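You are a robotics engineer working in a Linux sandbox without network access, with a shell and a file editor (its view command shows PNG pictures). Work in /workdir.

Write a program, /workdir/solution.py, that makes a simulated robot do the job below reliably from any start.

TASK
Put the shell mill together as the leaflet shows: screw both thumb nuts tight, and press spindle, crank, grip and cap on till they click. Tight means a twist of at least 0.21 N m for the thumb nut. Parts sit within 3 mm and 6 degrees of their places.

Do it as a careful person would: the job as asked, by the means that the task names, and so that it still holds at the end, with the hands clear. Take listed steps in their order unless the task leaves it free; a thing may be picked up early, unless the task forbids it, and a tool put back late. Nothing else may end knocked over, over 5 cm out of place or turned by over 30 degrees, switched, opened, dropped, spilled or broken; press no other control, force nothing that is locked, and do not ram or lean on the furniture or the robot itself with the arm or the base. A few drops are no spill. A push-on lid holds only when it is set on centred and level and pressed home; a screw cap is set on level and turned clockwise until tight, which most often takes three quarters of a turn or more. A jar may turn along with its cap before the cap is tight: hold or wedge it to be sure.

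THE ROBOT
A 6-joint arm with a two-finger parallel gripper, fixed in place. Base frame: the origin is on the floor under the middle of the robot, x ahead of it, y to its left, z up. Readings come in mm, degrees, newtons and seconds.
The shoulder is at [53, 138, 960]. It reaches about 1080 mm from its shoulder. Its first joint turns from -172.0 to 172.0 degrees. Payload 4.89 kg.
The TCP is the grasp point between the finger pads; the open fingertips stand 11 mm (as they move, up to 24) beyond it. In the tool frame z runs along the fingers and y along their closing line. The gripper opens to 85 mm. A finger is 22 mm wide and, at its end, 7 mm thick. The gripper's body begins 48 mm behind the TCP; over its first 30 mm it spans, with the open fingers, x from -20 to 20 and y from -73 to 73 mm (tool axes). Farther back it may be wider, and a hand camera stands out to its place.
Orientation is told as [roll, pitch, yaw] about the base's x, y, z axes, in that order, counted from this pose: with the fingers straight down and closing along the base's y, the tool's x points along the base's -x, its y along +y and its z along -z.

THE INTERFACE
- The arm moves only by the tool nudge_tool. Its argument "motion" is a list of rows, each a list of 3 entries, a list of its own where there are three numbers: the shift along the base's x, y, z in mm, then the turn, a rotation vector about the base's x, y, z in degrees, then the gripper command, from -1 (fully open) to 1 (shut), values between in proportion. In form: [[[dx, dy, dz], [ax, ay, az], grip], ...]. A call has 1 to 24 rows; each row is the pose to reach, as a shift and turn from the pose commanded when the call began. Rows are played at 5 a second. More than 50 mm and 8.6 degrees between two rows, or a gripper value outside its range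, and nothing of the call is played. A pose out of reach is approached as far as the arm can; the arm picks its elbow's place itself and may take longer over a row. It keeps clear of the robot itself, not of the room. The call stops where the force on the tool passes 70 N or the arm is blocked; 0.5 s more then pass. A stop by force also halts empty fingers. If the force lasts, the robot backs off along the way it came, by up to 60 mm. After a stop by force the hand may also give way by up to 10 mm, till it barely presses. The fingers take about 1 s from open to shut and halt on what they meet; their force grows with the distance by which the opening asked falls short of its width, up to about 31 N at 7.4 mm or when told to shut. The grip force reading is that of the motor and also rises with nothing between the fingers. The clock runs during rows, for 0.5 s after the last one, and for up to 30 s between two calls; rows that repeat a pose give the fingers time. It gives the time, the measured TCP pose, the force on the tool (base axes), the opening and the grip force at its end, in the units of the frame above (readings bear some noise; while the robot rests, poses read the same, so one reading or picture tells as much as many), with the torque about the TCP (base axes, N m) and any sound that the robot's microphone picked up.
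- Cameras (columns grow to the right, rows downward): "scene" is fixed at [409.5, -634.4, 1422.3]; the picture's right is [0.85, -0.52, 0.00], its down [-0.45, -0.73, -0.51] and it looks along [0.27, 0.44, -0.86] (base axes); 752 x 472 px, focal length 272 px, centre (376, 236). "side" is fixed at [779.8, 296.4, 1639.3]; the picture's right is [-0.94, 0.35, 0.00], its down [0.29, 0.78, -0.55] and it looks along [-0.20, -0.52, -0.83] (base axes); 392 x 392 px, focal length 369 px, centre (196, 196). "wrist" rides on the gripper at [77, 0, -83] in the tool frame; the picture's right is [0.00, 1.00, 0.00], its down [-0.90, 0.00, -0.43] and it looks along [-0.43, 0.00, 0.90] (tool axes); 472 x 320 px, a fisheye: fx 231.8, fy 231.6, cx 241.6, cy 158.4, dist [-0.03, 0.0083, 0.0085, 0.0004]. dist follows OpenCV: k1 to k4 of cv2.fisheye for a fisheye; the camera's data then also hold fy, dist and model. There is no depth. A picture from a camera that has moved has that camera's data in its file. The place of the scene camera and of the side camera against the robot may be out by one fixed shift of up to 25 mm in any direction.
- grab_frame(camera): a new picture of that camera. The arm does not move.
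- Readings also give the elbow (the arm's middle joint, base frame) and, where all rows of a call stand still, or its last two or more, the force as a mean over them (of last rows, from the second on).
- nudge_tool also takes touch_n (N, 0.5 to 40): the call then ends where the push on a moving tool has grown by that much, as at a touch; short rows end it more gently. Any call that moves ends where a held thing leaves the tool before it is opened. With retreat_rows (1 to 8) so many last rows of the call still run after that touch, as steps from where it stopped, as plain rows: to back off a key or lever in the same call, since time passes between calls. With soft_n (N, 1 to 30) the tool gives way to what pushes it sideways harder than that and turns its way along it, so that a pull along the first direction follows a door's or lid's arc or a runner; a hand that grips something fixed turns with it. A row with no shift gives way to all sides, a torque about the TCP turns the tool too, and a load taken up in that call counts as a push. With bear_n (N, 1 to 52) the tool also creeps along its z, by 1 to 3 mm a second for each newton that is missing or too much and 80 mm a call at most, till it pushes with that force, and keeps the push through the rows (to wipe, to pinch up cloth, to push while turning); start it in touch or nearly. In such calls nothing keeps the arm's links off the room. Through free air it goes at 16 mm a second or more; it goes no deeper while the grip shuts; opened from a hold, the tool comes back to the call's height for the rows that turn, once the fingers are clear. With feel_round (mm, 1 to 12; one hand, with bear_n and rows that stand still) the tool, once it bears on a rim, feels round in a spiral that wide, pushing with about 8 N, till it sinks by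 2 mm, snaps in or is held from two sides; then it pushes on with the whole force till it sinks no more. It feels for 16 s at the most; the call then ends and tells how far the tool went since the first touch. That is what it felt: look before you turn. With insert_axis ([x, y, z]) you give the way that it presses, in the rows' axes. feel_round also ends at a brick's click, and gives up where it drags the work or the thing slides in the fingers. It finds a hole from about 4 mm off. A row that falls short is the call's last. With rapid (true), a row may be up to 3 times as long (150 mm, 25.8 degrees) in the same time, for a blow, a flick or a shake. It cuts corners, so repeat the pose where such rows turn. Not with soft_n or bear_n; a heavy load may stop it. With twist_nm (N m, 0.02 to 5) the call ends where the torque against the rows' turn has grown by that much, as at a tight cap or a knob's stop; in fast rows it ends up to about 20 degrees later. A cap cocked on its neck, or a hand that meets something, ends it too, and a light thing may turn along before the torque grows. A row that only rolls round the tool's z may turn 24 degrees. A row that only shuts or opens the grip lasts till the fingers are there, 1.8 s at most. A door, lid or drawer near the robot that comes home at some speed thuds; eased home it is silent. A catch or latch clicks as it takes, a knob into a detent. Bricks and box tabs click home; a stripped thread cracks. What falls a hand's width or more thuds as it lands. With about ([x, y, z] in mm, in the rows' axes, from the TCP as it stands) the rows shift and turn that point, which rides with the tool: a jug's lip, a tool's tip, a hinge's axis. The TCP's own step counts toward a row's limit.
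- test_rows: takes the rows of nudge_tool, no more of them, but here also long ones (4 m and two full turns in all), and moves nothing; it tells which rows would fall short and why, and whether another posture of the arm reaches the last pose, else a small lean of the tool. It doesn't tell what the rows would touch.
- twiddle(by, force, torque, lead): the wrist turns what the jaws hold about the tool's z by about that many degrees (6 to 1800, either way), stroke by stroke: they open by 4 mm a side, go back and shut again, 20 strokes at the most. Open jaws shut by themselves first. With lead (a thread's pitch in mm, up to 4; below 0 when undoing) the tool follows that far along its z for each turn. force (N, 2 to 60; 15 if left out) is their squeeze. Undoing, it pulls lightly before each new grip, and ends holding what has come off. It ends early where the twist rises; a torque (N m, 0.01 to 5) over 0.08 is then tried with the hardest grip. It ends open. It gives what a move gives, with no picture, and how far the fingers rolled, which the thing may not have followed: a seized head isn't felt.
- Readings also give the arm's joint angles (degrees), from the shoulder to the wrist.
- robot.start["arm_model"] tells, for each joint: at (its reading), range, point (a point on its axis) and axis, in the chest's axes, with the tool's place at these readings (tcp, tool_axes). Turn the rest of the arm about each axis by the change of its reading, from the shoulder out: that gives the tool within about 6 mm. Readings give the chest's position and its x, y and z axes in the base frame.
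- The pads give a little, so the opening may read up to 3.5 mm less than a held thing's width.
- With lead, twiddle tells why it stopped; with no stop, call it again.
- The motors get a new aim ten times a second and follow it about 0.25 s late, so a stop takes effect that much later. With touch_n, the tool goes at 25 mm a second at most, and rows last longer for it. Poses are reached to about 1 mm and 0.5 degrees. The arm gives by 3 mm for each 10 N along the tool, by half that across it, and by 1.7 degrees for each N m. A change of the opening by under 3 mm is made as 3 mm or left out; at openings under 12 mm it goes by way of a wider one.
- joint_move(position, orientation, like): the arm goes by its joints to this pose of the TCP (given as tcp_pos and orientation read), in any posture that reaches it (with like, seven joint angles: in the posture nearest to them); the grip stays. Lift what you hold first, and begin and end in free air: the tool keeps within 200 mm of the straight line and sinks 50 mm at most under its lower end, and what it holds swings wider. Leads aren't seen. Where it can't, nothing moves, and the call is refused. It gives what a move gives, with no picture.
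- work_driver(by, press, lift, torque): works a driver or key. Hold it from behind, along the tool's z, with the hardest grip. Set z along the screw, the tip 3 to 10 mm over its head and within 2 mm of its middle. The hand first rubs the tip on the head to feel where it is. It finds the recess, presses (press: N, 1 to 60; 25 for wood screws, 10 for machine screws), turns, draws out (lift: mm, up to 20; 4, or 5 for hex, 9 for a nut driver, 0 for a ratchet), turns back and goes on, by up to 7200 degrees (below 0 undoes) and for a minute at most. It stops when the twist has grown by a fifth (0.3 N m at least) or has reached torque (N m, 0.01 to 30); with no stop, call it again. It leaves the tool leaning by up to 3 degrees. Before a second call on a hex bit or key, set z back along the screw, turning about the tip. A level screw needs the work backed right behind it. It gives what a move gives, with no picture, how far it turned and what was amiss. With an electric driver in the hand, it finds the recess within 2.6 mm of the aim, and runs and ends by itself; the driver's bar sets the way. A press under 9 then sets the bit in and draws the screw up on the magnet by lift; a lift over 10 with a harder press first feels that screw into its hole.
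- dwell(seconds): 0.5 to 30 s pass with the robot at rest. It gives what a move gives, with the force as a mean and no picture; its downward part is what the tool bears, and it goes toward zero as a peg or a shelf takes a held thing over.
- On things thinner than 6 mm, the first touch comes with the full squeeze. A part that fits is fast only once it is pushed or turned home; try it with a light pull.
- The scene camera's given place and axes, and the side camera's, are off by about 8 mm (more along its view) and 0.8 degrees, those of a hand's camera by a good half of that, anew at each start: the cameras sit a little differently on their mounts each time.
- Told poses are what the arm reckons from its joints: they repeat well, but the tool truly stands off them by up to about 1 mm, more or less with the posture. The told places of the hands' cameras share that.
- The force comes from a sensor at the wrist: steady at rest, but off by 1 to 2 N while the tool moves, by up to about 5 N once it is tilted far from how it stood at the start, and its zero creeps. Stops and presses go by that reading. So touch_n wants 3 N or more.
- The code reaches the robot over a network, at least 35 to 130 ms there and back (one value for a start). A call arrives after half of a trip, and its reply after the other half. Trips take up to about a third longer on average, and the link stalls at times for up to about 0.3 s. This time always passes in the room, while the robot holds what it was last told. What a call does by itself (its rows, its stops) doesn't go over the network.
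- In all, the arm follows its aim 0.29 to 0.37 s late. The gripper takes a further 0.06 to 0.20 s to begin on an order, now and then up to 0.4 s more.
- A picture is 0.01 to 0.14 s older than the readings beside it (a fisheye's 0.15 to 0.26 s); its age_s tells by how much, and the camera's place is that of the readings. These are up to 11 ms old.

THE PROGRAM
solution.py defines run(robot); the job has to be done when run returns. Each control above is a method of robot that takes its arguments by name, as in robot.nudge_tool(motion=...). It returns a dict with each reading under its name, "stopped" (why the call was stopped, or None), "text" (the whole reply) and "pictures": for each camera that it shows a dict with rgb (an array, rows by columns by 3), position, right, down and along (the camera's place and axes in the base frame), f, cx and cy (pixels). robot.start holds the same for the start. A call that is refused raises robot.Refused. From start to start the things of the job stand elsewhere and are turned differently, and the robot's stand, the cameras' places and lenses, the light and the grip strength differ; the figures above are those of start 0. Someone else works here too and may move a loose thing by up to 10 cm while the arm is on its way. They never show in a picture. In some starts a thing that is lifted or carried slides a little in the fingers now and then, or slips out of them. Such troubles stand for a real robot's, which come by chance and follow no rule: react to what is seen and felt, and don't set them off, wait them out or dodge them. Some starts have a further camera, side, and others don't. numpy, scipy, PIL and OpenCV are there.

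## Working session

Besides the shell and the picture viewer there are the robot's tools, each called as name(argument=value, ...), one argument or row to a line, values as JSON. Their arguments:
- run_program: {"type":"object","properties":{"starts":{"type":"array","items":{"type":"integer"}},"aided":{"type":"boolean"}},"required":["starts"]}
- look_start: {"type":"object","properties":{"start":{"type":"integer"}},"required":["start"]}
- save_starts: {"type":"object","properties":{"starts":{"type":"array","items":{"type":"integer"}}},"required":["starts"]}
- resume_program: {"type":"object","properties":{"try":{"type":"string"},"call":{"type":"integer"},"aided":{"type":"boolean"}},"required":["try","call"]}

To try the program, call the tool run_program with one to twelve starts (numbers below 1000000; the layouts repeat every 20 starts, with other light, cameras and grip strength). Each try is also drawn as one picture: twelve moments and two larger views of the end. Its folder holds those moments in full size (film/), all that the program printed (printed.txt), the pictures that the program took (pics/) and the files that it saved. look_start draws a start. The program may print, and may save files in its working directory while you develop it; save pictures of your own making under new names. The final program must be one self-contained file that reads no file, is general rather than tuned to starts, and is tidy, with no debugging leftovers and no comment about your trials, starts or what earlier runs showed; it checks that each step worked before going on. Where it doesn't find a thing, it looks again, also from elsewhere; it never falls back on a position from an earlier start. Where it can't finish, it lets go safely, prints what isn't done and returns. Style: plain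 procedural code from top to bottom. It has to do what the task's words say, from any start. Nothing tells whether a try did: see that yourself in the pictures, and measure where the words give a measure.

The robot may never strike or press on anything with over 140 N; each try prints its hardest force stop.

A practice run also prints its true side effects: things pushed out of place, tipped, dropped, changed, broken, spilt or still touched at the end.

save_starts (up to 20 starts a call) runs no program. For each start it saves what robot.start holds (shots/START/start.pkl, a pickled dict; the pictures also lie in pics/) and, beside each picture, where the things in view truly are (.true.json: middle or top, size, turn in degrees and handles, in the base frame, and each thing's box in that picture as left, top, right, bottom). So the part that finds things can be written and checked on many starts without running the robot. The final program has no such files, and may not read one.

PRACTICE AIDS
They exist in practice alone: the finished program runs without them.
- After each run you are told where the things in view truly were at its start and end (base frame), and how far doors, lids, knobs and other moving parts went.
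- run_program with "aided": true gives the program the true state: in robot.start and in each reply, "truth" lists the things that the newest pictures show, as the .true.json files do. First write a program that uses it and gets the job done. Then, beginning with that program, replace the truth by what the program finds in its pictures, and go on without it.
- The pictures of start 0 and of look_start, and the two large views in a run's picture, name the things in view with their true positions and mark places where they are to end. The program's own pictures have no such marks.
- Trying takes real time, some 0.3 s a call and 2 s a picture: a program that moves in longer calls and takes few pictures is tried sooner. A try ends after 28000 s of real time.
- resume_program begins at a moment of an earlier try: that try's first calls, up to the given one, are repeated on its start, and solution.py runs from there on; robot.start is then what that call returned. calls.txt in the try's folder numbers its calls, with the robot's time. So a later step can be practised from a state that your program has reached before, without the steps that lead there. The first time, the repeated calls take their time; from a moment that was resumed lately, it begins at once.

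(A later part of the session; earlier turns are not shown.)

```bash
cd /workdir && cat dev.py main_dev.py build.sh rep.sh lg.sh sub.py
```

```text
# ---------------------------------------------------------------- DEV
import pickle, os, time, traceback
np.set_printoptions(precision=2, suppress=True, linewidth=200)
NAMES = {'mill drawer': 'drawer', 'coil spring': 'spring', 'cone burr': 'cone', 'ring burr': 'ring', 'red hopper': 'hopper', 'bridge bar': 'bar', 'blue spacer': 'spacer', 'mill spindle': 'spindle', 'thumb nut': 'nut', 'crank arm': 'crank', 'crank grip': 'grip', 'spindle cap': 'cap'}
class Proxy:
    def __init__(s, robot): s.r = robot; s.start = robot.start; s.Refused = robot.Refused; s.n = 0; s.spent = {}; s.t0 = time.time(); s.truth = robot.start.get('truth', []); s.log = open('log.txt', 'w')
    def __getattr__(s, name):
        f = getattr(s.r, name)
        def call(**k):
            t0 = time.time(); r = f(**k); s.n += 1; s.spent[name] = s.spent.get(name, 0) + time.time() - t0
            if 'truth' in r: s.truth = r['truth']
            if 'tcp_pos' in r:
                known = ('time', 'tcp_pos', 'orientation', 'contact_force', 'torque', 'width', 'grasp_force', 'joint angles', 'elbow', 'joints allow', 'chest', 'mean force', 'truth')
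                extra = [l for l in r['text'].split('\n') if not l.startswith(known)]
                p = apply(inv(W.site), np.array(r['tcp_pos']) + W.bias) if hasattr(W, 'site') else r['tcp_pos']
                F = np.array(r['contact_force']) @ W.site[:3, :3] if hasattr(W, 'site') else 0
                print(s.n, name, len(k.get('motion', [])), {a: b for a, b in k.items() if a != 'motion'}, 't', r['time'], 'p', np.round(p, 1), 'F', np.round(F, 1), 'T', r['torque'], 'w', r['width'], r['grasp_force'], ' | '.join(extra), file=s.log, flush=True)
            else: print(s.n, name, k if name != 'test_rows' else r['text'], file=s.log, flush=True)
            return r
        return call
def say(*a):
    print('   #', *a, file=W.robot.log, flush=True)
def desc(pose, frame=None):
    T = inv(W.site if frame is None else frame) @ pose
    return f'{np.round(T[:3, 3], 1)} ax {np.round(np.degrees(np.arcsin(np.clip(T[:2, 2], -1, 1))), 1)} tilt {tilt(T):.1f} yaw {heading(T[:3, 0]):.1f}'
def true_pose(kind=None):
    return [(NAMES[t['name']], np.round(apply(inv(W.site), t['centre']), 1).tolist(), t['tilt'], t['yaw']) for t in W.robot.truth if t['name'] in NAMES and kind in (None, NAMES[t['name']])]
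def keep(tag):
    pickle.dump({k: v for k, v in vars(W).items() if k != 'robot'}, open(f'state_{tag}.pkl', 'wb')); say('KEEP', tag, 'sim', W.reply['time'], 'real', round(time.time() - W.robot.t0), {k: round(v) for k, v in W.robot.spent.items()}, 'cpu', round(time.process_time())); return ''
def restore(robot, run, tag, n):
    import glob
    vars(W).update(pickle.load(open(glob.glob(f"/workdir/runs/{run:03d}_*/state_{tag}.pkl" if isinstance(run, int) else f"/workdir/runs/{run}/state_{tag}.pkl")[0], 'rb'))); W.robot = Proxy(robot); W.robot.n = n
def draw(name, view, items, size=400):
    P = [project(view, outline(s, T, view)[0]) for s, T in items]
    uv = project(view, apply(items[0][1], items[0][0].corners)); c = (uv.max(0) + uv.min(0)) / 2; k = size / ((uv.max(0) - uv.min(0)).max() + 30)
    A = np.array([[-k, 0, size / 2 + k * c[0]], [0, -k, size / 2 + k * c[1]]])
    im = cv2.warpAffine((255 * (view.image / 255) ** .65).astype(np.uint8), A, (size, size), flags=cv2.INTER_CUBIC)[:, :, ::-1].copy()
    for uv, col in zip(P, ((0, 255, 0), (255, 255, 0), (255, 0, 255))):
        for p in uv @ A[:, :2].T + A[:, 2]: cv2.circle(im, (int(p[0] * 8), int(p[1] * 8)), 8, col, -1, cv2.LINE_AA, 3)
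    if name: cv2.imwrite(f'd{W.robot.n:03d}_{name}.png', im)
    return im

def miss(kind, pose):
    ts = [t for t in getattr(W.robot, 'truth', []) if NAMES.get(t['name']) == kind]
    if not ts: return ''
    m = apply(pose, SHAPES[kind].middle); t = min(ts, key=lambda t: norm(m - t['centre']))
    return f"TRUTH-off {np.round((t['centre'] - m) @ W.site[:3, :3], 1)} tilt {t['tilt']}"
def draw_all(name, views, pose):
    shape = SHAPES[name.split('_')[-1]]
    cv2.imwrite(f'd{W.robot.n:03d}_{name}.jpg', np.hstack([draw(None, v, [(shape, pose)], 220) for v in views[-2:]])); return ''
def in_hand_report(view, pose, share):
    k = W.held.kind; now = inv(view.tool) @ pose; draw_all('hand_' + k, [view], pose)
    return np.round(apply(now - W.in_hand, SHAPES[k].middle), 1), np.round(rotvec(now @ inv(W.in_hand)), 1), round(share, 2), miss(k, view.tool @ W.in_hand)
def run(robot):
    begin(Proxy(robot))
    try:
        measure_mill(find_board())
        survey(); keep('survey')
        build(PLACES)
        print('ALL DONE')
    except Exception as e:
        say('FAILED', traceback.format_exc()); print('FAILED', repr(e), [p.name for p in W.parts if p.name][-1:])
#!/bin/bash
cd /workdir; cat src/*.py dev.py "$@" > solution.py; python3 -m py_compile solution.py
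#!/bin/bash
# rep.sh RUN : the unusual lines of each start's log
for d in /workdir/runs/$(printf %03d $1)_*; do echo "== ${d##*_} $(cat $d/printed.txt | tail -2 | tr '\n' ' ')"; python3 - $d/log.txt <<'PY'
import sys,re
n=0; probes=0
for l in open(sys.argv[1]):
    w=l.split()
    if not w: continue
    if w[0].isdigit():
        n=w[0]
        m=re.search(r'heard: (.*?)( \||$)',l.strip())
        if m and m[1]!='snap': print('  ',n,'HEARD',m[1])
        m=re.search(r'stopped.*',l)
        if m and 'changed by as much' not in l and 'rose to the torque' not in l: print('  ',n,m[0][:130])
        continue
    t=re.sub(r' +',' ',l.strip()[2:])
    if w[0]!='#': continue
    show=w[1] in('TROUBLE','NOT','set','push','LOOSE','redo')
    if w[1]=='probe': probes+=1
    if w[1]=='on':
        if probes: t+=f' probes {probes}'; show=True
        probes=0
    if w[1]=='slid': show=float(w[2])>3.5 or float(w[3])>5 or float(w[5])<.45
    if w[1]=='check': show=float(w[-3-w[::-1].index('TRUTH-off')-1])<.45 if 0 else (lambda v: v[0]<.45 or v[1]>2.6 or v[2]>4)([float(x) for x in re.findall(r'-?\d+\.?\d*',t)[:3]])
    if w[1]=='examine' and 'TRUTH' in t:
        v=[float(x) for x in re.search(r'TRUTH-off \[(.*?)\]',t)[1].split()]; show=sum(x*x for x in v)>2.6**2
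    if w[1]=='mill': show=float(w[-1])<.5
    if show: print('  ',n,t[:150])
PY
done
#!/bin/bash
# lg.sh run[_startS] from to [width]
f=$(ls -d /workdir/runs/$(printf %03d ${1%%_*})_start${1#*_} 2>/dev/null || ls -d /workdir/runs/$(printf %03d ${1%%_*})_* | head -1)
awk -v a=$2 -v b=$3 '$1 ~ /^[0-9]+$/ {n=$1} n>=a && n<=b' $f/log.txt | grep -v grab_frame | sed 's/nudge_tool //; s/{} //; s/the force on the tool changed by as much as was asked/TOUCH/; s/; the commanded pose now lies on the row.s line, as far along as the tool got//; s/  */ /g' | cut -c1-${4:-260}
def sub(f,a,b,n=1):
    f='/workdir/src/'+[x for x in __import__('os').listdir('/workdir/src') if x.startswith(f)][0] if '.' not in f else f
    s=open(f).read(); assert s.count(a)==1 or (n==0 and s.count(a)),(f,a,s.count(a)); open(f,'w').write(s.replace(a,b))
```

```bash
cd /workdir && cat src/a_geom.py src/b_models.py src/d_motion.py
```

```text
"""Puts the shell mill together: finds each part with the hand camera, fits its shape, and sets it in its place.

Lengths are in mm and angles in degrees.  A pose is a 4 x 4 matrix.  The mill's frame has its origin under the
middle of the mill, x to the right, y to the back and z up.  A part's frame stands as the part does in the mill.
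"""
from itertools import product
from types import SimpleNamespace

import cv2
import numpy as np
from numpy.linalg import inv, norm
from scipy.ndimage import maximum_filter1d, median_filter
from scipy.spatial.transform import Rotation

W = SimpleNamespace()  # what is known of the robot and the table


class Trouble(Exception):
    """A step did not work."""


class Lost(Trouble):
    """A thing is not where it was thought to be."""


# ---------------------------------------------------------------- poses

DOWN = np.diag([-1.0, 1.0, -1.0, 1.0])
UP = np.array([0.0, 0.0, 1.0])


def shift(x=0.0, y=0.0, z=0.0):
    pose = np.eye(4)
    pose[:3, 3] = x, y, z
    return pose


def turn(x=0.0, y=0.0, z=0.0):
    pose = np.eye(4)
    pose[:3, :3] = cv2.Rodrigues(np.radians([float(x), float(y), float(z)]))[0]
    return pose


def apply(pose, points):
    return np.asarray(points, float) @ pose[:3, :3].T + pose[:3, 3]


def unit(vectors):
    return vectors / (norm(vectors, axis=-1, keepdims=True) + 1e-12)


def rotvec(pose):
    return Rotation.from_matrix(pose[..., :3, :3]).as_rotvec(degrees=True)


def about(point, motion):
    """The motion, made round a point."""
    return shift(*point) @ motion @ shift(*-np.asarray(point, float))


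def tilt(pose):
    return np.degrees(np.arccos(np.clip(pose[2, 2], -1, 1)))


def heading(vector):
    return np.degrees(np.arctan2(vector[1], vector[0]))


def hand(yaw, lean=0.0):
    """The fingers down, the hand leaning towards yaw; a lean above zero raises the camera."""
    return turn(z=yaw) @ turn(y=lean) @ DOWN


def line(start, end, step, angle_step=7.0):
    """Evenly spaced poses from one pose to another."""
    way, swing = end[:3, 3] - start[:3, 3], rotvec(end @ inv(start))
    count = int(max(1, np.ceil(norm(way) / step), np.ceil(norm(swing) / angle_step)))
    return [shift(*way * s) @ about(start[:3, 3], turn(*swing * s)) @ start for s in np.arange(1, count + 1) / count]


# ---------------------------------------------------------------- shapes

def lathe(profile, at=np.eye(4), sides=24):
    """A turned solid from its closed profile of (radius, height)."""
    angles = np.arange(sides) * 2 * np.pi / sides
    grow = 2 / (1 + np.cos(np.pi / sides))
    corners = [(grow * r * np.cos(a), grow * r * np.sin(a), z) for r, z in profile for a in angles]
    rings = [np.arange(sides) + sides * (i % len(profile)) for i in range(len(profile) + 1)]
    faces = [np.stack([a, np.roll(a, -1), np.roll(b, -1), b], 1) for a, b in zip(rings, rings[1:])]
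    return apply(at, corners), np.vstack(faces)


def tube(inner, outer, low, high, at=np.eye(4), sides=24):
    return lathe([(inner, low), (outer, low), (outer, high), (inner, high)], at, sides)


def block(xs, ys, zs):
    faces = [(0, 1, 3, 2), (4, 6, 7, 5), (0, 4, 5, 1), (2, 3, 7, 6), (0, 2, 6, 4), (1, 5, 7, 3)]
    return np.array(list(product(sorted(xs), sorted(ys), sorted(zs))), float), np.array(faces)


def mesh(*solids):
    """Joins solids, and lists each edge with its two faces."""
    firsts = np.cumsum([0] + [len(corners) for corners, _ in solids])
    corners = np.vstack([corners for corners, _ in solids])
    faces = np.vstack([faces + first for (_, faces), first in zip(solids, firsts)])
    normals = np.cross(corners[faces[:, 2]] - corners[faces[:, 0]], corners[faces[:, 3]] - corners[faces[:, 1]])
    real = norm(normals, axis=1) > 1e-6
    faces, normals = faces[real], unit(normals[real])
    sides = {}
    for number, face in enumerate(faces):
        for ends in zip(face, np.roll(face, 1)):
            sides.setdefault(tuple(sorted(ends)), []).append(number)
    edges = np.array([[*ends, *pair] for ends, pair in sides.items() if len(pair) == 2])
    low, high = corners.min(0), corners.max(0)
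    return SimpleNamespace(corners=corners, faces=faces, normals=normals, edges=edges, middle=(low + high) / 2,
                           size=high - low, sharp=np.sum(normals[edges[:, 2]] * normals[edges[:, 3]], 1) < 0.6)


def skin(shape, step):
    """Points all over a shape."""
    points = []
    for a, b, c, d in shape.corners[shape.faces]:
        s = np.linspace(0, 1, int(max(norm(b - a), norm(c - d)) / step) + 2)[:, None, None]
        t = np.linspace(0, 1, int(norm(d - a) / step) + 2)[None, :, None]
        points.append(((a + s * (b - a)) * (1 - t) + (d + s * (c - d)) * t).reshape(-1, 3))
    points = np.vstack(points)
    return points[np.unique(np.round(points / (0.7 * step)), axis=0, return_index=True)[1]]


POST_X, POST_TOP = 52.0, 178.0
MILL = mesh(block((-78, 78), (-78, 78), (0, 10)), block((-66, 66), (-60, 64), (62.5, 74)),
            block((-62, -48), (-60, 60), (10, 62.5)), block((48, 62), (-60, 60), (10, 62.5)),
            lathe([(20, 74), (33, 74), (33, 104), (25.6, 104), (25.6, 90), (20, 90)], sides=32),
            *[tube(0, 4, 74, POST_TOP, shift(x), 12) for x in (-POST_X, POST_X)])
corners, faces = block((-210, 210), (-96, 96), (0, 265))
LEAFLET = mesh((corners * np.where(corners[:, 2:] > 0, [1, 0.01, 1], 1), faces))
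SHAPES = {
    'drawer': mesh(block((-53.5, 53.5), (-44, -36), (0, 50)), block((-45, 45), (-36, 64), (0, 4)),
                   block((-45, -41), (-36, 64), (0, 44)), block((41, 45), (-36, 64), (0, 44)),
                   block((-45, 45), (60, 64), (0, 44)),
                   lathe([(0, 44), (4, 44), (4, 54), (9, 54), (9, 63.5), (0, 63.5)], shift(z=27) @ turn(x=90), 12)),
    'spindle': mesh(lathe([(0, 0), (3.3, 0), (5, 2), (5, 140), (3.3, 142), (0, 142)], sides=16)),
    'spring': mesh(tube(6.5, 8, 0, 12)),
    'cone': mesh(lathe([(5.7, 0), (15.7, 0), (15.7, 8.5), (8.4, 22.5), (8.4, 28.2), (5.7, 28.2)])),
    'ring': mesh(lathe([(17.5, 0), (22.9, 0), (22.9, 22.5), (20.4, 22.5)], sides=32)),
    'hopper': mesh(lathe([(25, 0), (28.3, 0), (28.3, 11.5), (43, 33.5), (43, 46), (40, 46), (40, 35), (25, 12)], sides=40)),
    'bar': mesh(block((-66, 66), (-11, 11), (0, 10)),
                *[tube(r, r + 0.01, -0.01, 10.01, shift(x), 16) for r, x in ((5.1, -POST_X), (6.0, 0), (5.1, POST_X))]),
    'nut': mesh(lathe([(4.4, 0), (6.6, 0), (6.6, 4.4), (13.2, 4.4), (13.2, 14.5), (4.4, 14.5)])),
    'spacer': mesh(tube(6.2, 9.9, 0, 23.2)),
    'crank': mesh(tube(5.5, 12, 0, 12), block((9.7, 83.5), (-7, 7), (0.01, 9)), tube(0, 11, 0, 12, shift(92)),
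                  tube(0, 3, 12, 30, shift(92), 12)),
    'cap': mesh(lathe([(5.4, 0), (10, 0), (10, 11), (9.2, 12), (9.1, 15.6), (5, 16.7), (0, 17), (0, 12), (5.4, 12)])),
    'grip': mesh(lathe([(3.5, 0), (11, 0), (11, 19.5), (14.8, 25), (14.8, 33), (12.5, 37), (7, 39.5), (0, 40),
                        (0, 19), (3.5, 19)])),
    'holder': mesh(block((-18, 18), (-18, 18), (0, 28))),  # the block in which the spindle stands
    'mill': MILL,
}
SKINS = {kind: skin(shape, 2.5) for kind, shape in SHAPES.items()}

# The steps of the leaflet: each part, and where it ends in the mill's frame.
PLACES = {'drawer': shift(0, -24, 10), 'spindle': shift(z=64), 'spring': shift(z=77), 'cone': shift(z=89),
          'ring': shift(z=90), 'hopper': shift(z=104), 'bar': shift(z=150), 'left nut': shift(-POST_X, 0, 160),
          'right nut': shift(POST_X, 0, 160), 'spacer': shift(z=160), 'crank': shift(z=183),
          'grip': shift(92, 0, 195), 'cap': shift(z=195)}

# Heights over a part's seat: where it first meets the mill, down to which it is led, and under which it counts as on.
ENTRIES = {'spindle': (13, -1, 7), 'spring': (129, 28, 40), 'cone': (117, 0, 8), 'ring': (116, 6.5, 9),
           'hopper': (102, -2, 4), 'bar': (56, -2, 4), 'nut': (18, 5, 12.5), 'spacer': (46, -2, 5), 'crank': (23, -1, 6),
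           'grip': (18, -1, 6), 'cap': (11, -1, 6)}
EITHER_WAY_UP = ('spring', 'spacer', 'bar')
TIGHT = 0.21  # N m


def kind_of(name):
    return name.split()[-1]


def fingertip(width):
    """How far the fingertips stand beyond the TCP at this opening."""
    return 24.5 - 56 * (1 - np.sqrt(1 - (width / 114.3 - 0.087) ** 2))


def gripper(width, spare=0.0):
    """The fingers and their links in the tool's frame."""
    tip, half, solids = fingertip(width) + spare, width / 2, []
    for side in (-1, 1):
        solids += [block((-11 - spare, 11 + spare), (side * (half - spare), side * (half + 7 + spare)), (tip - 38, tip)),
                   block((-8, 8), (side * (half + 7), side * (half + 14)), (tip - 40, tip - 14)),
                   block((-19, 19), (side * max(half - 2, 0), side * (half + 27)), (-48, tip - 40))]
    return solids


def hand_points(width):
    """Points all over the hand and its camera, in the tool's frame."""
    span = 55 + 18 * width / 85
    body = mesh(block((-20, 20), (-span, span), (-85, -48)), tube(0, 44, -170, -80, sides=12),
                block((30, 70), (-12, 12), (-135, -100)), block((60, 108), (-24, 24), (-125, -70)))
    return np.vstack([skin(mesh(*gripper(width)), 5.0), skin(body, 16.0)])


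# ---------------------------------------------------------------- the arm

JOINTS = [0, 1, 3, 4, 5, 6]  # the readings that belong to real joints


def arm_links(angles):
    """For rows of joint angles: the tool's pose, and a point on each joint's axis with that axis."""
    model = W.arm
    pose, points, axes = np.tile(W.chest, (len(angles), 1, 1)), [], []
    for column, joint in enumerate(JOINTS):
        point, axis = np.array(model['point'][joint]), unit(np.array(model['axis'][joint]))
        points.append(pose[:, :3, :3] @ point + pose[:, :3, 3])
        axes.append(pose[:, :3, :3] @ axis)
        step = np.tile(np.eye(4), (len(angles), 1, 1))
        step[:, :3, :3] = Rotation.from_rotvec(np.outer(angles[:, column] - model['at'][joint], axis), True).as_matrix()
        step[:, :3, 3] = point - step[:, :3, :3] @ point
        pose = pose @ step
    tool = shift(*model['tcp'])
    tool[:3, :3] = Rotation.from_matrix(np.array(model['tool_axes']).T).as_matrix()
    return pose @ tool, np.stack(points, 1), np.stack(axes, 1)


def arm_angles(poses, slack=0):
    """The elbow-up joint angles for these poses of the tool, and which of them the arm takes with ease."""
    poses = np.array(poses)
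    wrists = poses[:, :3, 3] - 240 * poses[:, :3, 2]
    base = np.degrees(np.arctan2(wrists[:, 1], wrists[:, 0]) - np.arcsin(133 / np.maximum(norm(wrists[:, :2], axis=1), 140)))
    angles = np.tile([0.0, 15, 95, 110, 90, 0], (len(poses), 1))
    angles[:, 0] = base
    left = np.swapaxes(arm_links(angles)[0][:, :3, :3], 1, 2) @ poses[:, :3, :3]
    angles[:, 5] = np.degrees(np.arctan2(left[:, 1, 0] - left[:, 0, 1], left[:, 0, 0] + left[:, 1, 1]))
    for _ in range(12):
        tools, points, axes = arm_links(angles)
        swing = np.radians(rotvec(poses[:, :3, :3] @ np.swapaxes(tools[:, :3, :3], 1, 2)))
        miss = np.hstack([(poses - tools)[:, :3, 3] / 300, swing])
        moves = np.concatenate([np.cross(axes, tools[:, None, :3, 3] - points) / 300, axes], 2)
        step = np.linalg.solve(moves @ np.swapaxes(moves, 1, 2) + 1e-3 * np.eye(6), moves @ miss[..., None])[..., 0]
        angles += np.degrees(step / np.maximum(1, np.abs(step).max(1, keepdims=True) / 0.5))
    angles[:, 5] = (angles[:, 5] + 180) % 360 - 180
    within = np.all((angles + slack > [-102, -80, 22, -40, 25, -160]) & (angles - slack < [160, 100, 150, 240, 155, 160]), 1)
    return angles, within & (norm(miss, axis=1) < 0.01)


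def note(reply):
    """Keeps a reply's readings."""
    W.reply = reply
    W.read = shift(*reply['tcp_pos'])
    W.read[:3, :3] = Rotation.from_euler('xyz', reply['orientation'], degrees=True).as_matrix() @ DOWN[:3, :3]
    W.tool = shift(*W.bias) @ W.read
    W.width, W.angles = reply['width'], np.array(reply['joint angles'])[JOINTS]
    W.force = np.array(reply.get('mean force', reply['contact_force']))
    W.clicks += any(line.startswith('heard') and 'snap' in line for line in reply['text'].splitlines())
    return reply


def play(poses, opening=None, rest=0, **options):
    """Leads the tool through the poses.  Gives why it stopped short, or None."""
    W.opening = W.opening if opening is None else opening
    grip = float(np.clip(1 - W.opening / 42.5, -1, 1))
    poses = list(poses) + [poses[-1]] * rest
    while poses:
        count = len(poses) if len(poses) <= 24 else min(24, len(poses) - rest - 1)
        batch, poses = poses[:count], poses[count:]
        rows = [[(pose[:3, 3] - W.aim[:3, 3]).tolist(), rotvec(pose @ inv(W.aim)).tolist(), grip] for pose in batch]
        reply = note(W.robot.nudge_tool(motion=rows, **options))
        stopped = reply['stopped'] or ('out of reach' if 'out of reach' in reply['text'] else None)
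        W.aim = batch[-1]
        astray = norm((W.aim - W.tool)[:3, 3]) > 1.2 or norm(rotvec(W.aim @ inv(W.tool))) > 0.6
        if stopped or 'bear_n' in options or (astray and rest and not poses and norm(W.force) < 6):
            W.aim = W.tool
        if stopped:
            return stopped
    return None


def move(pose, step=15.0, opening=None, rest=0, **options):
    return play(line(W.aim, pose, step), opening, rest, **options)


def set_opening(width):
    play([W.aim], width, rest=2)


def snap():
    """A view from the hand camera.  Its pose also tells the small fixed error of the tool's readings."""
    view = make_view(W.robot.grab_frame(camera='wrist')['pictures']['wrist'])
    view.hand = [*gripper(W.width, 1.0), block((-22, 22), (-75, 75), (-70, -44))]
    view.screens = [(mesh(*view.hand), view.tool)]
    change = (view.tool[:3, 3] - W.tool[:3, 3]) * (0.3 if W.bias.any() else 1.0)
    W.bias, W.tool, W.aim = W.bias + change, shift(*change) @ W.tool, shift(*change) @ W.aim
    return view


# ---------------------------------------------------------------- keeping clear

CELL, CORNER, CELLS = 2.0, np.array([-640.0, -340.0]), (640, 400)  # a map of heights in the board's frame
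BOARD = (-340, 340, -190, 90)  # the white board's edges in the board's frame
BOARD_THICK, TABLE_FRONT = 10.0, -232.0
BOARD_SHAPE = mesh(block(BOARD[:2], BOARD[2:], (-BOARD_THICK, 0)))


def cells(points):
    """The map's cells under points of the board's frame."""
    index = ((points[..., :2] - CORNER) / CELL).astype(int)
    return np.clip(index[..., 0], 0, CELLS[0] - 1), np.clip(index[..., 1], 0, CELLS[1] - 1)


def ground(points):
    """The height of the board or the table under points of the board's frame."""
    x, y = points[..., 0], points[..., 1]
    return np.where((x > BOARD[0]) & (x < BOARD[1]) & (y > BOARD[2]) & (y < BOARD[3]), 0.0, -BOARD_THICK)


def height_map(without=None):
    """The heights of all that is known to stand on the table, a little widened."""
    heights = np.maximum(W.fixed, W.clutter)
    for part in W.parts:
        if part is not without and part is not W.held:
            points = apply(inv(W.site) @ part.pose, SKINS[part.kind])
            np.maximum.at(heights, cells(points), points[:, 2] + 2)
    return cv2.dilate(heights, np.ones((3, 3), np.uint8))


def room(poses, points, heights):
    """For each pose of the tool, how far these points of it stay above the map."""
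    local = inv(W.site) @ np.array(poses)
    points = points @ np.swapaxes(local[:, :3, :3], 1, 2) + local[:, None, :3, 3]
    return (points[..., 2] - heights[cells(points)]).min(1)


def arm_room(angles, heights):
    """For each posture, how far the wrist and the forearm stay above the map."""
    tools, points, axes = arm_links(angles)
    wrist = tools[:, :3, 3] - 142 * tools[:, :3, 2]
    joints = [wrist, points[:, 5], points[:, 4], points[:, 3], (points[:, 3] * 3 + points[:, 2]) / 4]
    centres = np.stack(joints + [(a + b) / 2 for a, b in zip(joints, joints[1:])], 1)
    ball = 68 * unit(np.array([p for p in product((-2, -1, 0, 1, 2), (-2, -1, 0, 1, 2), (-2, -1, 0)) if any(p)], float))
    points = apply(inv(W.site), (centres[:, 1:, None] + ball).reshape(len(angles), -1, 3))
    wide = cv2.dilate(heights, np.ones((15, 15), np.uint8))
    return (points[..., 2] - wide[cells(points)]).min(1)


def carried_points(width):
    points = hand_points(width)
    return points if W.held is None else np.vstack([points, apply(W.in_hand, SKINS[W.held.kind][::3])])


def roof(heights):
    """The taut line over evenly spaced heights."""
    corners = [0]
    while corners[-1] < len(heights) - 1:
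        rest = heights[corners[-1] + 1:] - heights[corners[-1]]
        corners.append(corners[-1] + 1 + np.argmax(rest / np.arange(1, len(rest) + 1)))
    return np.interp(np.arange(len(heights)), corners, heights[corners])


def way_to(goal, opening):
    """A path to a pose, no higher than is needed to clear what stands in the way, and within the arm's reach."""
    angles, heights = arm_angles([goal])[0][0], height_map()
    wide = cv2.dilate(heights, np.ones((9, 9), np.uint8))
    points = carried_points(max(W.width, opening))
    start, end = W.aim[:3, 3], goal[:3, 3]
    shares = np.linspace(0, 1, int(max(norm(end - start) / 12, norm(angles - W.angles) / 3)) + 3)
    path = arm_links(W.angles + np.outer(shares, angles - W.angles))[0]
    path[0], path[-1] = W.aim, goal
    outward = unit((start + end) * [1, 1, 0])
    for bend in (0, 60, -60, 130, -130, 220):
        path[:, :3, 3] = start + np.outer(shares, end - start) - bend * np.outer(np.sin(np.pi * shares), outward)
        for _ in range(2):
            lack = np.maximum(12 - room(path, points, wide), 6 - arm_room(arm_angles(path)[0], heights))
            path[:, 2, 3] = roof(path[:, 2, 3] + maximum_filter1d(np.maximum(lack, 0), 3))
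        if arm_angles(path, slack=8)[1].all():
            return [W.aim, *path, goal]
    raise Trouble('there is no free way for the hand')


def travel(goal, opening=None, rest=2):
    """Goes to a pose through free air."""
    opening = W.opening if opening is None else opening
    stopped = play(paced(way_to(goal, opening)), opening, rest)
    if not stopped and rest and 1.5 < norm((W.tool - goal)[:3, 3]) < 15:
        stopped = move(goal, 4, rest=rest, touch_n=6)
    if stopped or (rest and norm((W.tool - goal)[:3, 3]) > 5):
        raise Trouble(stopped or 'the arm did not get there')


def paced(poses):
    """Rows along a path that start and end gently and slow down at its corners."""
    fine = [poses[0]]
    for pose in poses[1:]:
        fine += line(fine[-1], pose, 3.0, 0.8)
    fine = np.array(fine)
    ways = np.diff(fine[:, :3, 3], axis=0)
    costs = np.maximum(norm(ways, axis=1) / 40, norm(rotvec(fine[1:] @ inv(fine[:-1])), axis=1) / 7.4)
    slow = np.r_[1, norm(np.diff(unit(ways), axis=0), axis=1) > 0.7].astype(float)
    slow[-1] = 1
    done = np.cumsum(costs)
    nearest = np.abs(done[:, None] - done[slow > 0]).min(1)
    clock = np.cumsum(costs / np.clip(np.sqrt(nearest + 0.05), 0.3, 1))
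    ticks = np.linspace(0, clock[-1], int(np.ceil(clock[-1])) + 2)[1:]
    return list(fine[1:][np.minimum(np.searchsorted(clock, ticks), len(clock) - 1)])[:-1] + [poses[-1]]


def camera_pose(target, yaw, pitch, distance):
    """The tool's pose at which its camera looks at a point from this far, pitch degrees under the level."""
    pose = hand(heading(W.site[:3, 0]) + yaw, pitch - 64.5)
    camera = pose @ CAMERA @ W.mount
    return shift(*(target - distance * camera[:3, 2] - camera[:3, 3])) @ pose


def look(pose, opening=None):
    travel(pose, opening, rest=3)
    return snap()


def viewpoint(target, distance, pitch, taken=(), without=None):
    """The handiest pose from which the camera sees a point at about this pitch, well apart from the views taken."""
    choices = np.array(list(product(range(0, 360, 30), (45, 55, 65, 78, 90), (1, 1.3))), float)
    poses = np.array([camera_pose(target, yaw, slope, distance * far) for yaw, slope, far in choices])
    eyes = (poses @ CAMERA)[:, :3, 3]
    angles, easy = arm_angles(poses)
    heights = height_map()
    wide = cv2.dilate(heights, np.ones((9, 9), np.uint8))
    easy &= (room(poses, carried_points(W.width), wide) > 12) & (arm_room(angles, heights) > 8)
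    rays = apply(inv(W.site), target + (eyes - target)[:, None] * np.linspace(0.12, 1, 40)[:, None])
    blocked = np.any(rays[..., 2] < cv2.dilate(height_map(without), np.ones((7, 7), np.uint8))[cells(rays)], 1)
    costs = np.abs(angles - W.angles).max(1) / 12 + np.abs(choices[:, 1] - pitch) / 4 + 20 * choices[:, 2] + 30 * blocked
    costs += np.clip(50 - angles[:, 2], 0, None) / 4 + np.clip(np.abs(angles[:, 5]) - 110, 0, None) / 10
    for view in taken:
        costs += 25 * (unit(eyes - target) @ unit(view.pose[:3, 3] - target) > np.cos(np.radians(32)))
    if not easy.any():
        raise Trouble('there is no place to look from')
    return poses[np.argmin(np.where(easy, costs, np.inf))]
```

```bash
cd /workdir && cat src/f_grasp.py src/g_look.py src/h_handle.py
```

```text
# ---------------------------------------------------------------- taking hold

# Round parts: the band that the pads take (width, from, to), and the lowest that a fingertip may reach.
BANDS = {'spindle': (10, 100, 140, 108), 'spring': (16, 0, 12, 1.5), 'cone': (17, 20, 28, 18), 'ring': (48, 0, 22, 9),
         'nut': (27.4, 4.5, 14.3, 1.5), 'spacer': (20, 0, 23, 3), 'cap': (19.6, 0, 14, 3), 'grip': (29.6, 25, 33, 8)}
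# How the hand may lean against a part as that goes into the mill, the best first.
ANY_LEAN = (0, 20, -20, 35, -35, 48, -48)
LEANS = {'spindle': (0, 45, -45), 'spring': (33, 45, -33, -45), 'cone': (33, 45, -33, -45), 'ring': (38, 42, 45, -36),
         'nut': ANY_LEAN, 'spacer': ANY_LEAN, 'cap': ANY_LEAN, 'grip': ANY_LEAN}


def hold(point, yaw, lean, width, depth, aside=0.0, cost=0.0, swing=np.eye(4)):
    """A way to hold a part: the point lies between the pads, depth behind their tips and aside of their middle.

    swing leads from the part's frame as it lies to its frame once it is held.
    """
    pose = shift(*point) @ hand(yaw, lean) @ shift(-aside, 0, depth - fingertip(width))
    return SimpleNamespace(pose=pose, width=width, cost=cost, point=np.array(point, float), yaw=yaw, swing=swing)


def round_holds(kind, leans, lowest, least=5.5):
    """Holds across a round part in which at least so much of its band lies on the pads."""
    width, low, high, _ = BANDS[kind]
    band, holds = np.c_[np.zeros((40, 2)), np.linspace(low, high, 40)], []
    ends = [np.eye(4)] + [about(SHAPES[kind].middle, turn(x=180))] * (kind in EITHER_WAY_UP)
    for (rank, lean), aside, depth in product(enumerate(leans), (-8, -6, -3, 0, 3, 6, 8), np.arange(-6, 14, 1.5)):
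        one = hold((0, 0, (low + high) / 2), 0, lean, width, depth, aside)
        tip = fingertip(width)
        on_pad = apply(inv(one.pose), band)
        touching = np.mean((np.abs(on_pad[:, 0]) < 10.5) & (on_pad[:, 2] < tip) & (on_pad[:, 2] > tip - 37)) * (high - low)
        clear = abs(lean) > 55 or apply(one.pose, [(-11, 0, tip), (11, 0, tip)])[:, 2].min() >= lowest
        if touching >= least and clear and (least < 5 or abs(aside) <= 6 * bool(lean)):
            cost = 1.5 * rank + 12 * (1 - touching / (high - low)) + 0.15 * abs(aside) + 0.2 * abs(min(depth, 7) - 7)
            cost += 3 * max(0, 5.5 - touching) + 2 * max(0, abs(aside) - 6)
            holds += [hold(one.point, yaw, lean, width, depth, aside, cost, end) for yaw in range(0, 360, 15) for end in ends]
    return holds


def fitting_holds(kind):
    """The holds with which a part can go into the mill."""
    if kind == 'drawer':
        return [hold((x, -40, 50), yaw, 0, 8, depth, cost=cost) for yaw in (0, 180)
                for x, depth, cost in ((0, 12, 0), (22, 20, 3), (-22, 20, 3))]
    if kind == 'hopper':
        return [hold(apply(turn(z=yaw), (0, side * 41, 46)), yaw, lean, 4, 5, cost=cost) for yaw in range(0, 360, 15)
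                for side in (-1, 1) for lean, cost in ((28, 0), (-28, 3))]
    if kind == 'bar':
        return [hold((x, 0, 10), yaw, 0, 22, depth, cost=8 - depth + 2 * ((x > 0) == (yaw > 0)))
                for x in (-30, 30) for yaw in (0, 180) for depth in (7.5, 6)]
    if kind == 'crank':
        return [hold((x, 0, 9), yaw, 0, 14, depth, cost=8 - depth + (x - 28) / 8 + 2 * (yaw > 0))
                for x in (28, 45, 62) for yaw in (0, 180) for depth in (7.5, 6)]
    return round_holds(kind, LEANS[kind], BANDS[kind][3])


def moving_holds(part):
    """The holds with which a part can be moved or turned towards upright."""
    if part.kind in ('drawer', 'hopper'):
        return fitting_holds(part.kind)
    if part.kind in BANDS:
        return round_holds(part.kind, (0, 20, -20, 35, -35, 48, 65, 80, -48, -65, 95, -80, 115, -95, 135, -115), 1.5, 2.5)
    places, wide, thick = ((0, -25, 25, -48, 48), 22, 10) if part.kind == 'bar' else ((46, 32, 60), 14, 9)
    side = min((0, 90, 180, 270), key=lambda roll: tilt(part.pose @ turn(x=roll)) + 10 * (roll > 0))
    width, deep = (thick, wide) if side % 180 else (wide, thick)
    holds = []
    for (rank, x), end, lean, askew, contact in product(enumerate(places), (0, 180), (0, 20, -20, 35), range(-27, 28, 9), (6.5, 5, 3.5)):
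        cost = 1.5 * (rank + 6.5 - contact) + (askew / 9) ** 2 + abs(lean) / 4
        depth = (contact - deep / 2) * np.cos(np.radians(lean)) - 5 * abs(np.sin(np.radians(lean)))
        grasp = hold((x, 0, thick / 2), end, lean, width, depth, cost=cost)
        grasp.swing = about(grasp.point, turn(x=askew))  # the part turns so as the pads meet its faces
        grasp.pose = about(grasp.point, turn(x=side)) @ grasp.pose
        holds.append(grasp)
    return holds


def pad_points(widths):
    return np.vstack([skin(mesh(*gripper(width)[::3]), 3.5) for width in widths])


def hand_fits(poses, widths, heights, least):
    """At which poses the fingers stay at least so far above the map, and the hand and the arm are clear and in reach."""
    whole = hand_points(max(widths))
    fits = room(poses, pad_points(widths), heights) > least
    if fits.any():
        fits[fits] = room(poses[fits], whole[whole[:, 2] < 2], heights) > 4
    if fits.any():
        angles, easy = arm_angles(poses[fits])
        fits[fits] = easy & (arm_room(angles, heights) > 8)
    return fits


def awkwardness(poses):
    """How far from its handiest posture the arm is at these poses and on the way to them."""
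    angles, (farthest, within) = arm_angles(poses)[0], arm_angles(shift(z=40) @ poses @ shift(z=-45))
    return np.abs(angles[:, 5]) / 60 + np.abs(angles[:, 4] - 90) / 40 + np.clip(55 - farthest[:, 2], 0, None) / 6 + 1e3 * ~within


def seat_for(name, grasp, heights):
    """The part's place in the mill's frame, turned (where it is round) so that the hand has room; or None."""
    kind = kind_of(name)
    if kind in ('drawer', 'crank', 'bar'):
        turns = [0, 180] if kind == 'bar' else [0]
    else:
        yaws = {'left nut': (0, 180, 90, 270), 'right nut': (180, 0, 90, 270), 'hopper': (0, 180),
                'spring': (90, 270), 'cone': (90, 270), 'ring': (90, 270)}.get(name, (90, 120, 60, 270))
        turns = [yaw - grasp.yaw for yaw in yaws]
    seats = np.array([PLACES[name] @ turn(z=angle) for angle in turns])
    if kind == 'drawer':
        fits = arm_angles(W.mill @ seats @ grasp.pose)[1]
    else:
        entry, stop, _ = ENTRIES[kind]
        fits = hand_fits(W.mill @ shift(z=max(stop, 0)) @ seats @ grasp.pose, [grasp.width, grasp.width + 10], heights, -1.5)
        fits &= arm_angles(W.mill @ shift(z=entry + 30) @ seats @ grasp.pose)[1]
    return seats[np.argmax(fits)] if fits.any() else None


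def rank_holds(part, holds):
    """The holds that can be taken where the part lies, the best first, each with the opening to come in with."""
    heights = height_map(without=part)
    wide = cv2.dilate(heights, np.ones((7, 7), np.uint8))
    holds = sorted(holds, key=lambda grasp: grasp.cost)
    poses, width, found = part.pose @ np.array([grasp.swing @ grasp.pose for grasp in holds]), holds[0].width, []
    downward = np.flatnonzero(poses[:, 2, 2] < -0.5)
    for batch, (spare, extra) in product(np.array_split(downward, len(downward) // 300 + 1), ((16, 0), (8, 6))):
        if not len(batch) or (len(found) > 250 and holds[batch[0]].cost > min(found)[0]):
            break
        opening = min(width + spare, 85)
        pads = pad_points((width, opening))
        good = batch[room(poses[batch] @ shift(z=-12), pads, heights) > 2]
        good = good[hand_fits(poses[good], (width, opening), heights, 0.9)] if len(good) else good
        if len(good):
            tight = np.clip(-room(poses[good], pads, wide), 0, 12) / 2
            tight += np.clip(20 - room(poses[good], hand_points(opening), wide), 0, 30) / 6
            costs = [holds[i].cost + extra for i in good] + tight + awkwardness(poses[good])
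            found += [(cost, i, opening) for cost, i in zip(costs, good) if cost < 1e3]
    return [(holds[i], opening) for _, i, opening in sorted(found)]


# ---------------------------------------------------------------- looking round

def find_board():
    """Finds the board, the mill on it and the leaflet behind it."""
    views = [make_view(picture) for picture in W.robot.start['pictures'].values()]
    W.fixed = W.clutter = np.full(CELLS, 300, np.float32)
    for attempt in range(3):
        W.site, _ = search(views, board_marks([25]), np.eye(4), (100, -800, 600, -200), (900, 800, 900, 20), 30 + 40 * attempt)
        near = [look(camera_pose(apply(W.site, (x + 50 * attempt, y, 0)), 90, pitch, 440 / np.sin(np.radians(pitch))))
                for x, y, pitch in ((-90, -60, 75), (60, 160, 48))]
        W.site, _ = search(near, board_marks([7, 18]), W.site, (-40, -40, -40, -5), (40, 40, 40, 5))
        W.site, board_share = fit(BOARD_SHAPE, W.site, near, (20, 20, 20, 0.01, 0.01, 3), reaches=(4, 3, 2, 1.5))
        W.mill, mill_share = fit(MILL, W.site, near, (20, 20, 5, 0.01, 0.01, 5))
        say('board', W.site[:3, 3], heading(W.site[:3, 0]), board_share, mill_share)
        if board_share > 0.35 and mill_share > 0.35:
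            break
        views += near
    else:
        raise Trouble('the board with the mill was not found')
    bare = apply(W.site, list(product(range(-300, 301, 20), range(-170, -90, 20), [0])))
    colours = [view.image[tuple(project(view, bare)[in_picture(view, project(view, bare))].astype(int).T[::-1])] for view in near]
    W.white = np.log(np.median(np.vstack(colours), 0) + 6)
    leaflet, _ = search(near, leaflet_marks(), W.site, (-250, 170, -BOARD_THICK, -30), (250, 450, -BOARD_THICK, 30), 8)
    W.leaflet, _ = fit(LEAFLET, leaflet, near, (15, 15, 0.01, 0.01, 0.01, 5), reaches=(8, 6, 4, 3, 2))
    map_fixtures()
    W.clutter = np.full(CELLS, 150, np.float32)
    new_part('mill', W.mill, 'mill').seat = np.eye(4)
    return near


def map_fixtures():
    plan, (half, deep, high) = floor_plan(), LEAFLET.size / [2, 2, 1]
    x, y, _ = np.abs(np.moveaxis(apply(inv(W.leaflet) @ W.site, plan), 2, 0))
    tent = np.where(x < half + 10, high * (1 - np.maximum(y - 10, 0) / deep), 0) - BOARD_THICK
    W.fixed = np.maximum(plan[..., 2], tent).astype(np.float32)


def measure_mill(overviews):
    """Looks at the mill from six sides, to learn its place and how the hand camera sits."""
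    sides = ((180, 70), (150, 45), (90, 40), (30, 45), (0, 70), (90, 90))
    views = [look(camera_pose(apply(W.mill, (0, 0, 100)), yaw, pitch, 235)) for yaw, pitch in sides]
    share = calibrate(views, (12, 10, 8, 6, 4, 3, 2, 1.5, 1.5))
    say('cal', share, desc(W.mill), W.mount[:3, 3], rotvec(W.mount), W.bias)
    if share < 0.45:
        raise Trouble('the mill could not be measured')
    for view in overviews:
        view.pose = view.told @ W.mount
    board = shift(z=W.mill[2, 3] - W.site[2, 3]) @ W.site
    W.site, _ = fit(BOARD_SHAPE, board, overviews, (5, 5, 0.01, 0.01, 0.01, 1), reaches=(3, 2, 1.5))
    say('site', desc(W.mill))
    place_mill(W.mill)
    map_fixtures()


def place_mill(pose):
    W.mill = pose
    for part in W.parts:
        if part.seat is not None:
            part.pose = pose @ part.seat


def built(but=None):
    """The shapes and poses of the mill and of what is on it."""
    return [(SHAPES[part.kind], part.pose) for part in W.parts if part.seat is not None and part.name != but]


def follow_mill(views):
    """Corrects the mill's place from views of it; gives the share of its edges found."""
    screens = built(but='mill') + ([(SHAPES[W.held.kind], views[0].tool @ W.in_hand)] if W.held else [])
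    pose, share = fit(MILL, W.mill, views, (3, 3, 0.01, 0.01, 0.01, 2), screens=screens)
    say('mill', desc(pose), round(share, 2))
    if share > 0.4:
        place_mill(pose)
    return share


def survey():
    """Passes over the whole table and finds all the parts that are not on the mill yet."""
    W.surveys += 1
    way, y = (1, -50) if W.surveys % 2 else (-1, -30 - 45 * (W.surveys // 2 % 2))
    views = []
    for x in range(-480, 301, 130):
        pose = W.site @ shift(way * (x + 77), y, 227) @ hand(90 - 90 * way)
        wide = cv2.dilate(height_map(), np.ones((9, 9), np.uint8))
        views.append(look(shift(z=max(0, 15 - room([pose], hand_points(85), wide)[0])) @ pose, 85))
    near = nearest_views(views, W.mill[:3, 3], 3)
    if follow_mill(near) < 0.4:
        starts = [W.mill @ shift(x, y) @ turn(z=yaw) for x, y in product(range(-112, 113, 28), repeat=2) for yaw in (-8, 0, 8)]
        place_mill(settle('mill', locate('mill', starts, near)[1], near))
    W.parts = [part for part in W.parts if part.name]
    done = [part.name for part in W.parts]
    find_parts([kind_of(name) for name in ['holder', *PLACES] if name not in done], views)


def examine(part):
    """Looks at a part from two sides, or more if need be, and fits its pose."""
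    kind, shape, views = part.kind, SHAPES[part.kind], []
    standing = kind == 'spindle' and tilt(part.pose) < 20
    for pitch in (55, 55, 65, 45) if standing else (88, 50, 62, 75):
        views.append(look(viewpoint(apply(part.pose, shape.middle), 150 + 0.6 * max(shape.size), pitch, views, part)))
        if len(views) < 2:
            continue
        if standing:
            pose, _ = fit(shape, part.pose, views, (2, 2, 0.01, 1, 1, 0.01), screens=screens_for(kind))
        else:
            pose = part.pose
            for _ in range(2):
                before = inv(W.site) @ pose
                yaw = heading(before[:3, 2 if kind == 'spindle' else 0])
                pose = locate(kind, [pose] + lies(kind, apply(before, SKINS[kind].mean(0)), yaw), views[-3:])[1]
                if norm(apply(inv(W.site) @ pose - before, SKINS[kind].mean(0))) < 3:
                    break
            pose = settle(kind, pose, views[-3:])
        shares = [shown(kind, pose, view, screens_for(kind)) for view in views]
        say('examine', kind, desc(pose), np.round(shares, 2), 'gap', round(ground_gap(kind, pose), 1), miss(kind, pose), draw_all(kind, views, pose))
        if min(shares[-2:]) > 0.4 and np.mean(shares[-3:]) > 0.6 - 0.05 * len(views) and abs(ground_gap(kind, pose)) < 4:
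            part.pose = pose
            return
        if max(shares[-2:]) < 0.3 or shares[-1] < 0.12:
            break
    W.misses.append((kind, apply(part.pose, shape.middle)))
    raise Lost(f'the {kind} is not where it was seen')


def shown(kind, pose, view, screens=()):
    """The share of a part's edges that a view shows at this pose."""
    return fit(SHAPES[kind], pose, [view], (0.1, 0.1, 0.1, 0.1, 0.1, 0.1), reaches=(2,), screens=screens)[1]


# ---------------------------------------------------------------- taking and setting down

LARGE = ('drawer', 'hopper', 'bar', 'crank')  # one view tells well how these sit in the hand


def seen_in_hand(view):
    """The held part's pose in the tool's frame as one view shows it, and the share of its edges found."""
    reaches = (12, 9, 6, 4, 3, 2, 1.5) if W.held.kind in LARGE else (6, 4, 3, 2, 1.5, 1.5)
    pose, share = fit(SHAPES[W.held.kind], view.tool @ W.in_hand, [view], (3, 1, 2, 2, 4, 1), view.tool, reaches, built())
    say('in hand', W.held.kind, *in_hand_report(view, pose, share))
    return inv(view.tool) @ pose, share


def take(part, grasp, opening):
    """Grips a part and lifts it."""
    kind, goal = part.kind, part.pose @ grasp.swing @ grasp.pose
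    say('take', kind, grasp.point, grasp.yaw, round(180 - tilt(grasp.pose)), 'hand tilt', round(180 - tilt(goal)), opening, round(grasp.cost, 1))
    view = look(goal @ shift(z=-45), opening)
    pose, share = fit(SHAPES[kind], part.pose, [view], (2, 2, 0.2, 0.5, 0.5, 2), screens=screens_for(kind))
    say('still there', round(share, 2), (pose - part.pose)[:3, 3])
    if share < 0.35 or norm(apply(pose - part.pose, grasp.point)) > 3:
        raise Trouble(f'the {kind} has moved')
    move(goal @ shift(z=-8), 5, touch_n=8) or move(goal, 3, rest=1, touch_n=6)
    blocked = norm((W.tool - goal)[:3, 3]) > 2.5
    if not blocked:
        set_opening(0)
    if blocked or not max(grasp.width - 7, 1.5) < W.width < grasp.width + 5:
        let_go(opening)
        raise Trouble(f'the {kind} could not be gripped')
    view = snap()
    W.held, W.grasp, W.in_hand = part, grasp, inv(view.tool) @ part.pose @ grasp.swing
    W.in_hand = shift(y=-apply(W.in_hand, grasp.point)[1]) @ W.in_hand
    W.first_seen = seen_in_hand(view)
    if move(shift(z=40) @ W.aim, 6, rest=1):
        raise Trouble(f'the {kind} did not come up')


def follow_held(view):
    """Corrects how the held part sits in the hand; gives up the hold if that has changed much."""
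    (first, first_share), (now, share) = W.first_seen, seen_in_hand(view)
    middle = SHAPES[W.held.kind].middle
    slid, swung = norm(apply(now - first, middle)), norm(rotvec(now @ inv(first)))
    say('slid', round(slid, 1), round(swung, 1), round(first_share, 2), round(share, 2))
    if share < 0.55 * first_share:
        raise Trouble(f'the {W.held.kind} has slid in the fingers')
    if W.held.kind in LARGE:
        W.in_hand = now
    elif W.held.kind != 'spindle' and (slid > 1.6 or swung > 4):
        W.in_hand = now @ inv(first) @ W.in_hand
    W.first_seen = now, share


def tool_for(pose):
    """Where the tool is when the held part is at this pose."""
    return pose @ inv(W.in_hand)


def let_go(opening, back=30):
    if W.held:
        W.held.pose, W.held = W.tool @ W.in_hand, None
    set_opening(opening)
    move(W.aim @ shift(z=-back), 6, rest=1)


def in_drawer_lane(points):
    """Which points of the base frame lie in the way along which the drawer goes in."""
    x, y, z = np.moveaxis(apply(inv(W.mill), points), -1, 0)
    return (np.abs(x) < 62) & (y > -208) & (y < -70) & (z > 8)


def free_spots():
    """A map of the distance to the nearest thing or edge, and the roomiest spots on the board."""
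    plan = floor_plan()
    lane = cv2.dilate(in_drawer_lane(apply(shift(z=20) @ W.site, plan)).astype(np.uint8), np.ones((15, 15))) > 0
    lane &= not any(part.name == 'drawer' for part in W.parts)
    heights = height_map()
    near_tall = cv2.dilate((heights > 60).astype(np.uint8), np.ones((31, 31))) > 0
    space = CELL * cv2.distanceTransform(((heights == 0) & (plan[..., 2] == 0) & ~lane & ~near_tall).astype(np.uint8), cv2.DIST_L2, 3)
    spots = plan[::8, ::8].reshape(-1, 3)
    worth = np.minimum(space[cells(spots)], 60) - 0.04 * norm(spots - apply(inv(W.site), W.tool[:3, 3]), axis=1)
    return space, spots[np.argsort(-np.where(space[cells(spots)] > 12, worth, -1e3))[:50]]


def set_down():
    """Stands the held part on a free spot of the board, as near to upright as the hand has room for."""
    part, points = W.held, SKINS[W.held.kind]
    widths, (space, spots), heights = (W.width, W.width + 7), free_spots(), height_map()
    axis = unit(W.in_hand[1, :3] * [1, 1, 0]) if part.kind in BANDS else np.array([1, 0, 0])
    ways = [turn(*axis * angle) for angle in sorted(range(-180, 180, 3), key=abs)]
    fingers = np.vstack([hand_points(width) for width in widths])
    for way in ways:
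        x, y, _ = apply(way, points.mean(0))
        way = shift(-x, -y, -apply(way, points)[:, 2].min()) @ way
        if tilt(tool_for(way)) < 112 or np.any(apply(tool_for(way), fingers)[:, 2] < np.where(fingers[:, 2] < 2, 5, 0.5)):
            continue
        local = np.array([shift(*spot) @ turn(z=yaw) @ way for spot in spots for yaw in range(0, 360, 30)])
        spare = space[cells(points[::7] @ np.swapaxes(local[:, :3, :3], 1, 2) + local[:, None, :3, 3])].min(1)
        tools = tool_for(W.site @ local)
        good = np.flatnonzero(spare > 6)
        good = good[hand_fits(tools[good], widths, heights, 0.3)] if len(good) else good
        if len(good):
            costs = awkwardness(tools[good]) - np.minimum(spare[good], 40) / 4
            costs += np.abs(arm_angles(tools[good])[0] - W.angles).max(1) / 40
            if costs.min() < 100:
                goal = tools[good[costs.argmin()]]
                break
    else:
        raise Trouble(f'there is no room to put the {part.kind} down')
    say('set down', part.kind, desc(goal @ W.in_hand), 'hand tilt', round(180 - tilt(goal)))
    travel(shift(z=25) @ goal)
    move(shift(z=6) @ goal, 4, touch_n=4) or move(shift(z=-8) @ goal, 1.5, touch_n=3.5)
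    let_go(widths[1], 35)
    if tilt(part.pose) < 55:
        level = turn(z=heading(part.pose[:3, 0])) @ shift(*-points.mean(0))
        part.pose = shift(*apply(part.pose, points.mean(0))) @ level
        part.pose = shift(z=-ground_gap(part.kind, part.pose)) @ part.pose


def move_aside(part):
    """Takes a part from where it lies and stands it on a free spot."""
    holds = rank_holds(part, moving_holds(part))
    if not holds:
        raise Trouble(f'the fingers have no room at the {part.kind}')
    take(part, *holds[0])
    set_down()


def fetch(name):
    """Finds the part for a step and takes it in a hold with which it can go on; gives its seat in the mill's frame."""
    kind = kind_of(name)
    loose = [part for part in W.parts if part.kind == kind and not part.name]
    if not loose:
        raise Lost(f'the {kind} was not found')
    part = min(loose, key=lambda one: tilt(one.pose))
    spindle = next((one for one in W.parts if one.name == 'spindle' and kind != 'nut'), None)
    for _ in range(4):
        examine(part)
        heights = height_map(without=spindle)
        for grasp, opening in rank_holds(part, fitting_holds(kind))[:200]:
            seat = seat_for(name, grasp, heights)
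            if seat is not None:
                take(part, grasp, opening)
                return seat
        move_aside(part)
    raise Trouble(f'the {kind} could not be turned the right way up')
```

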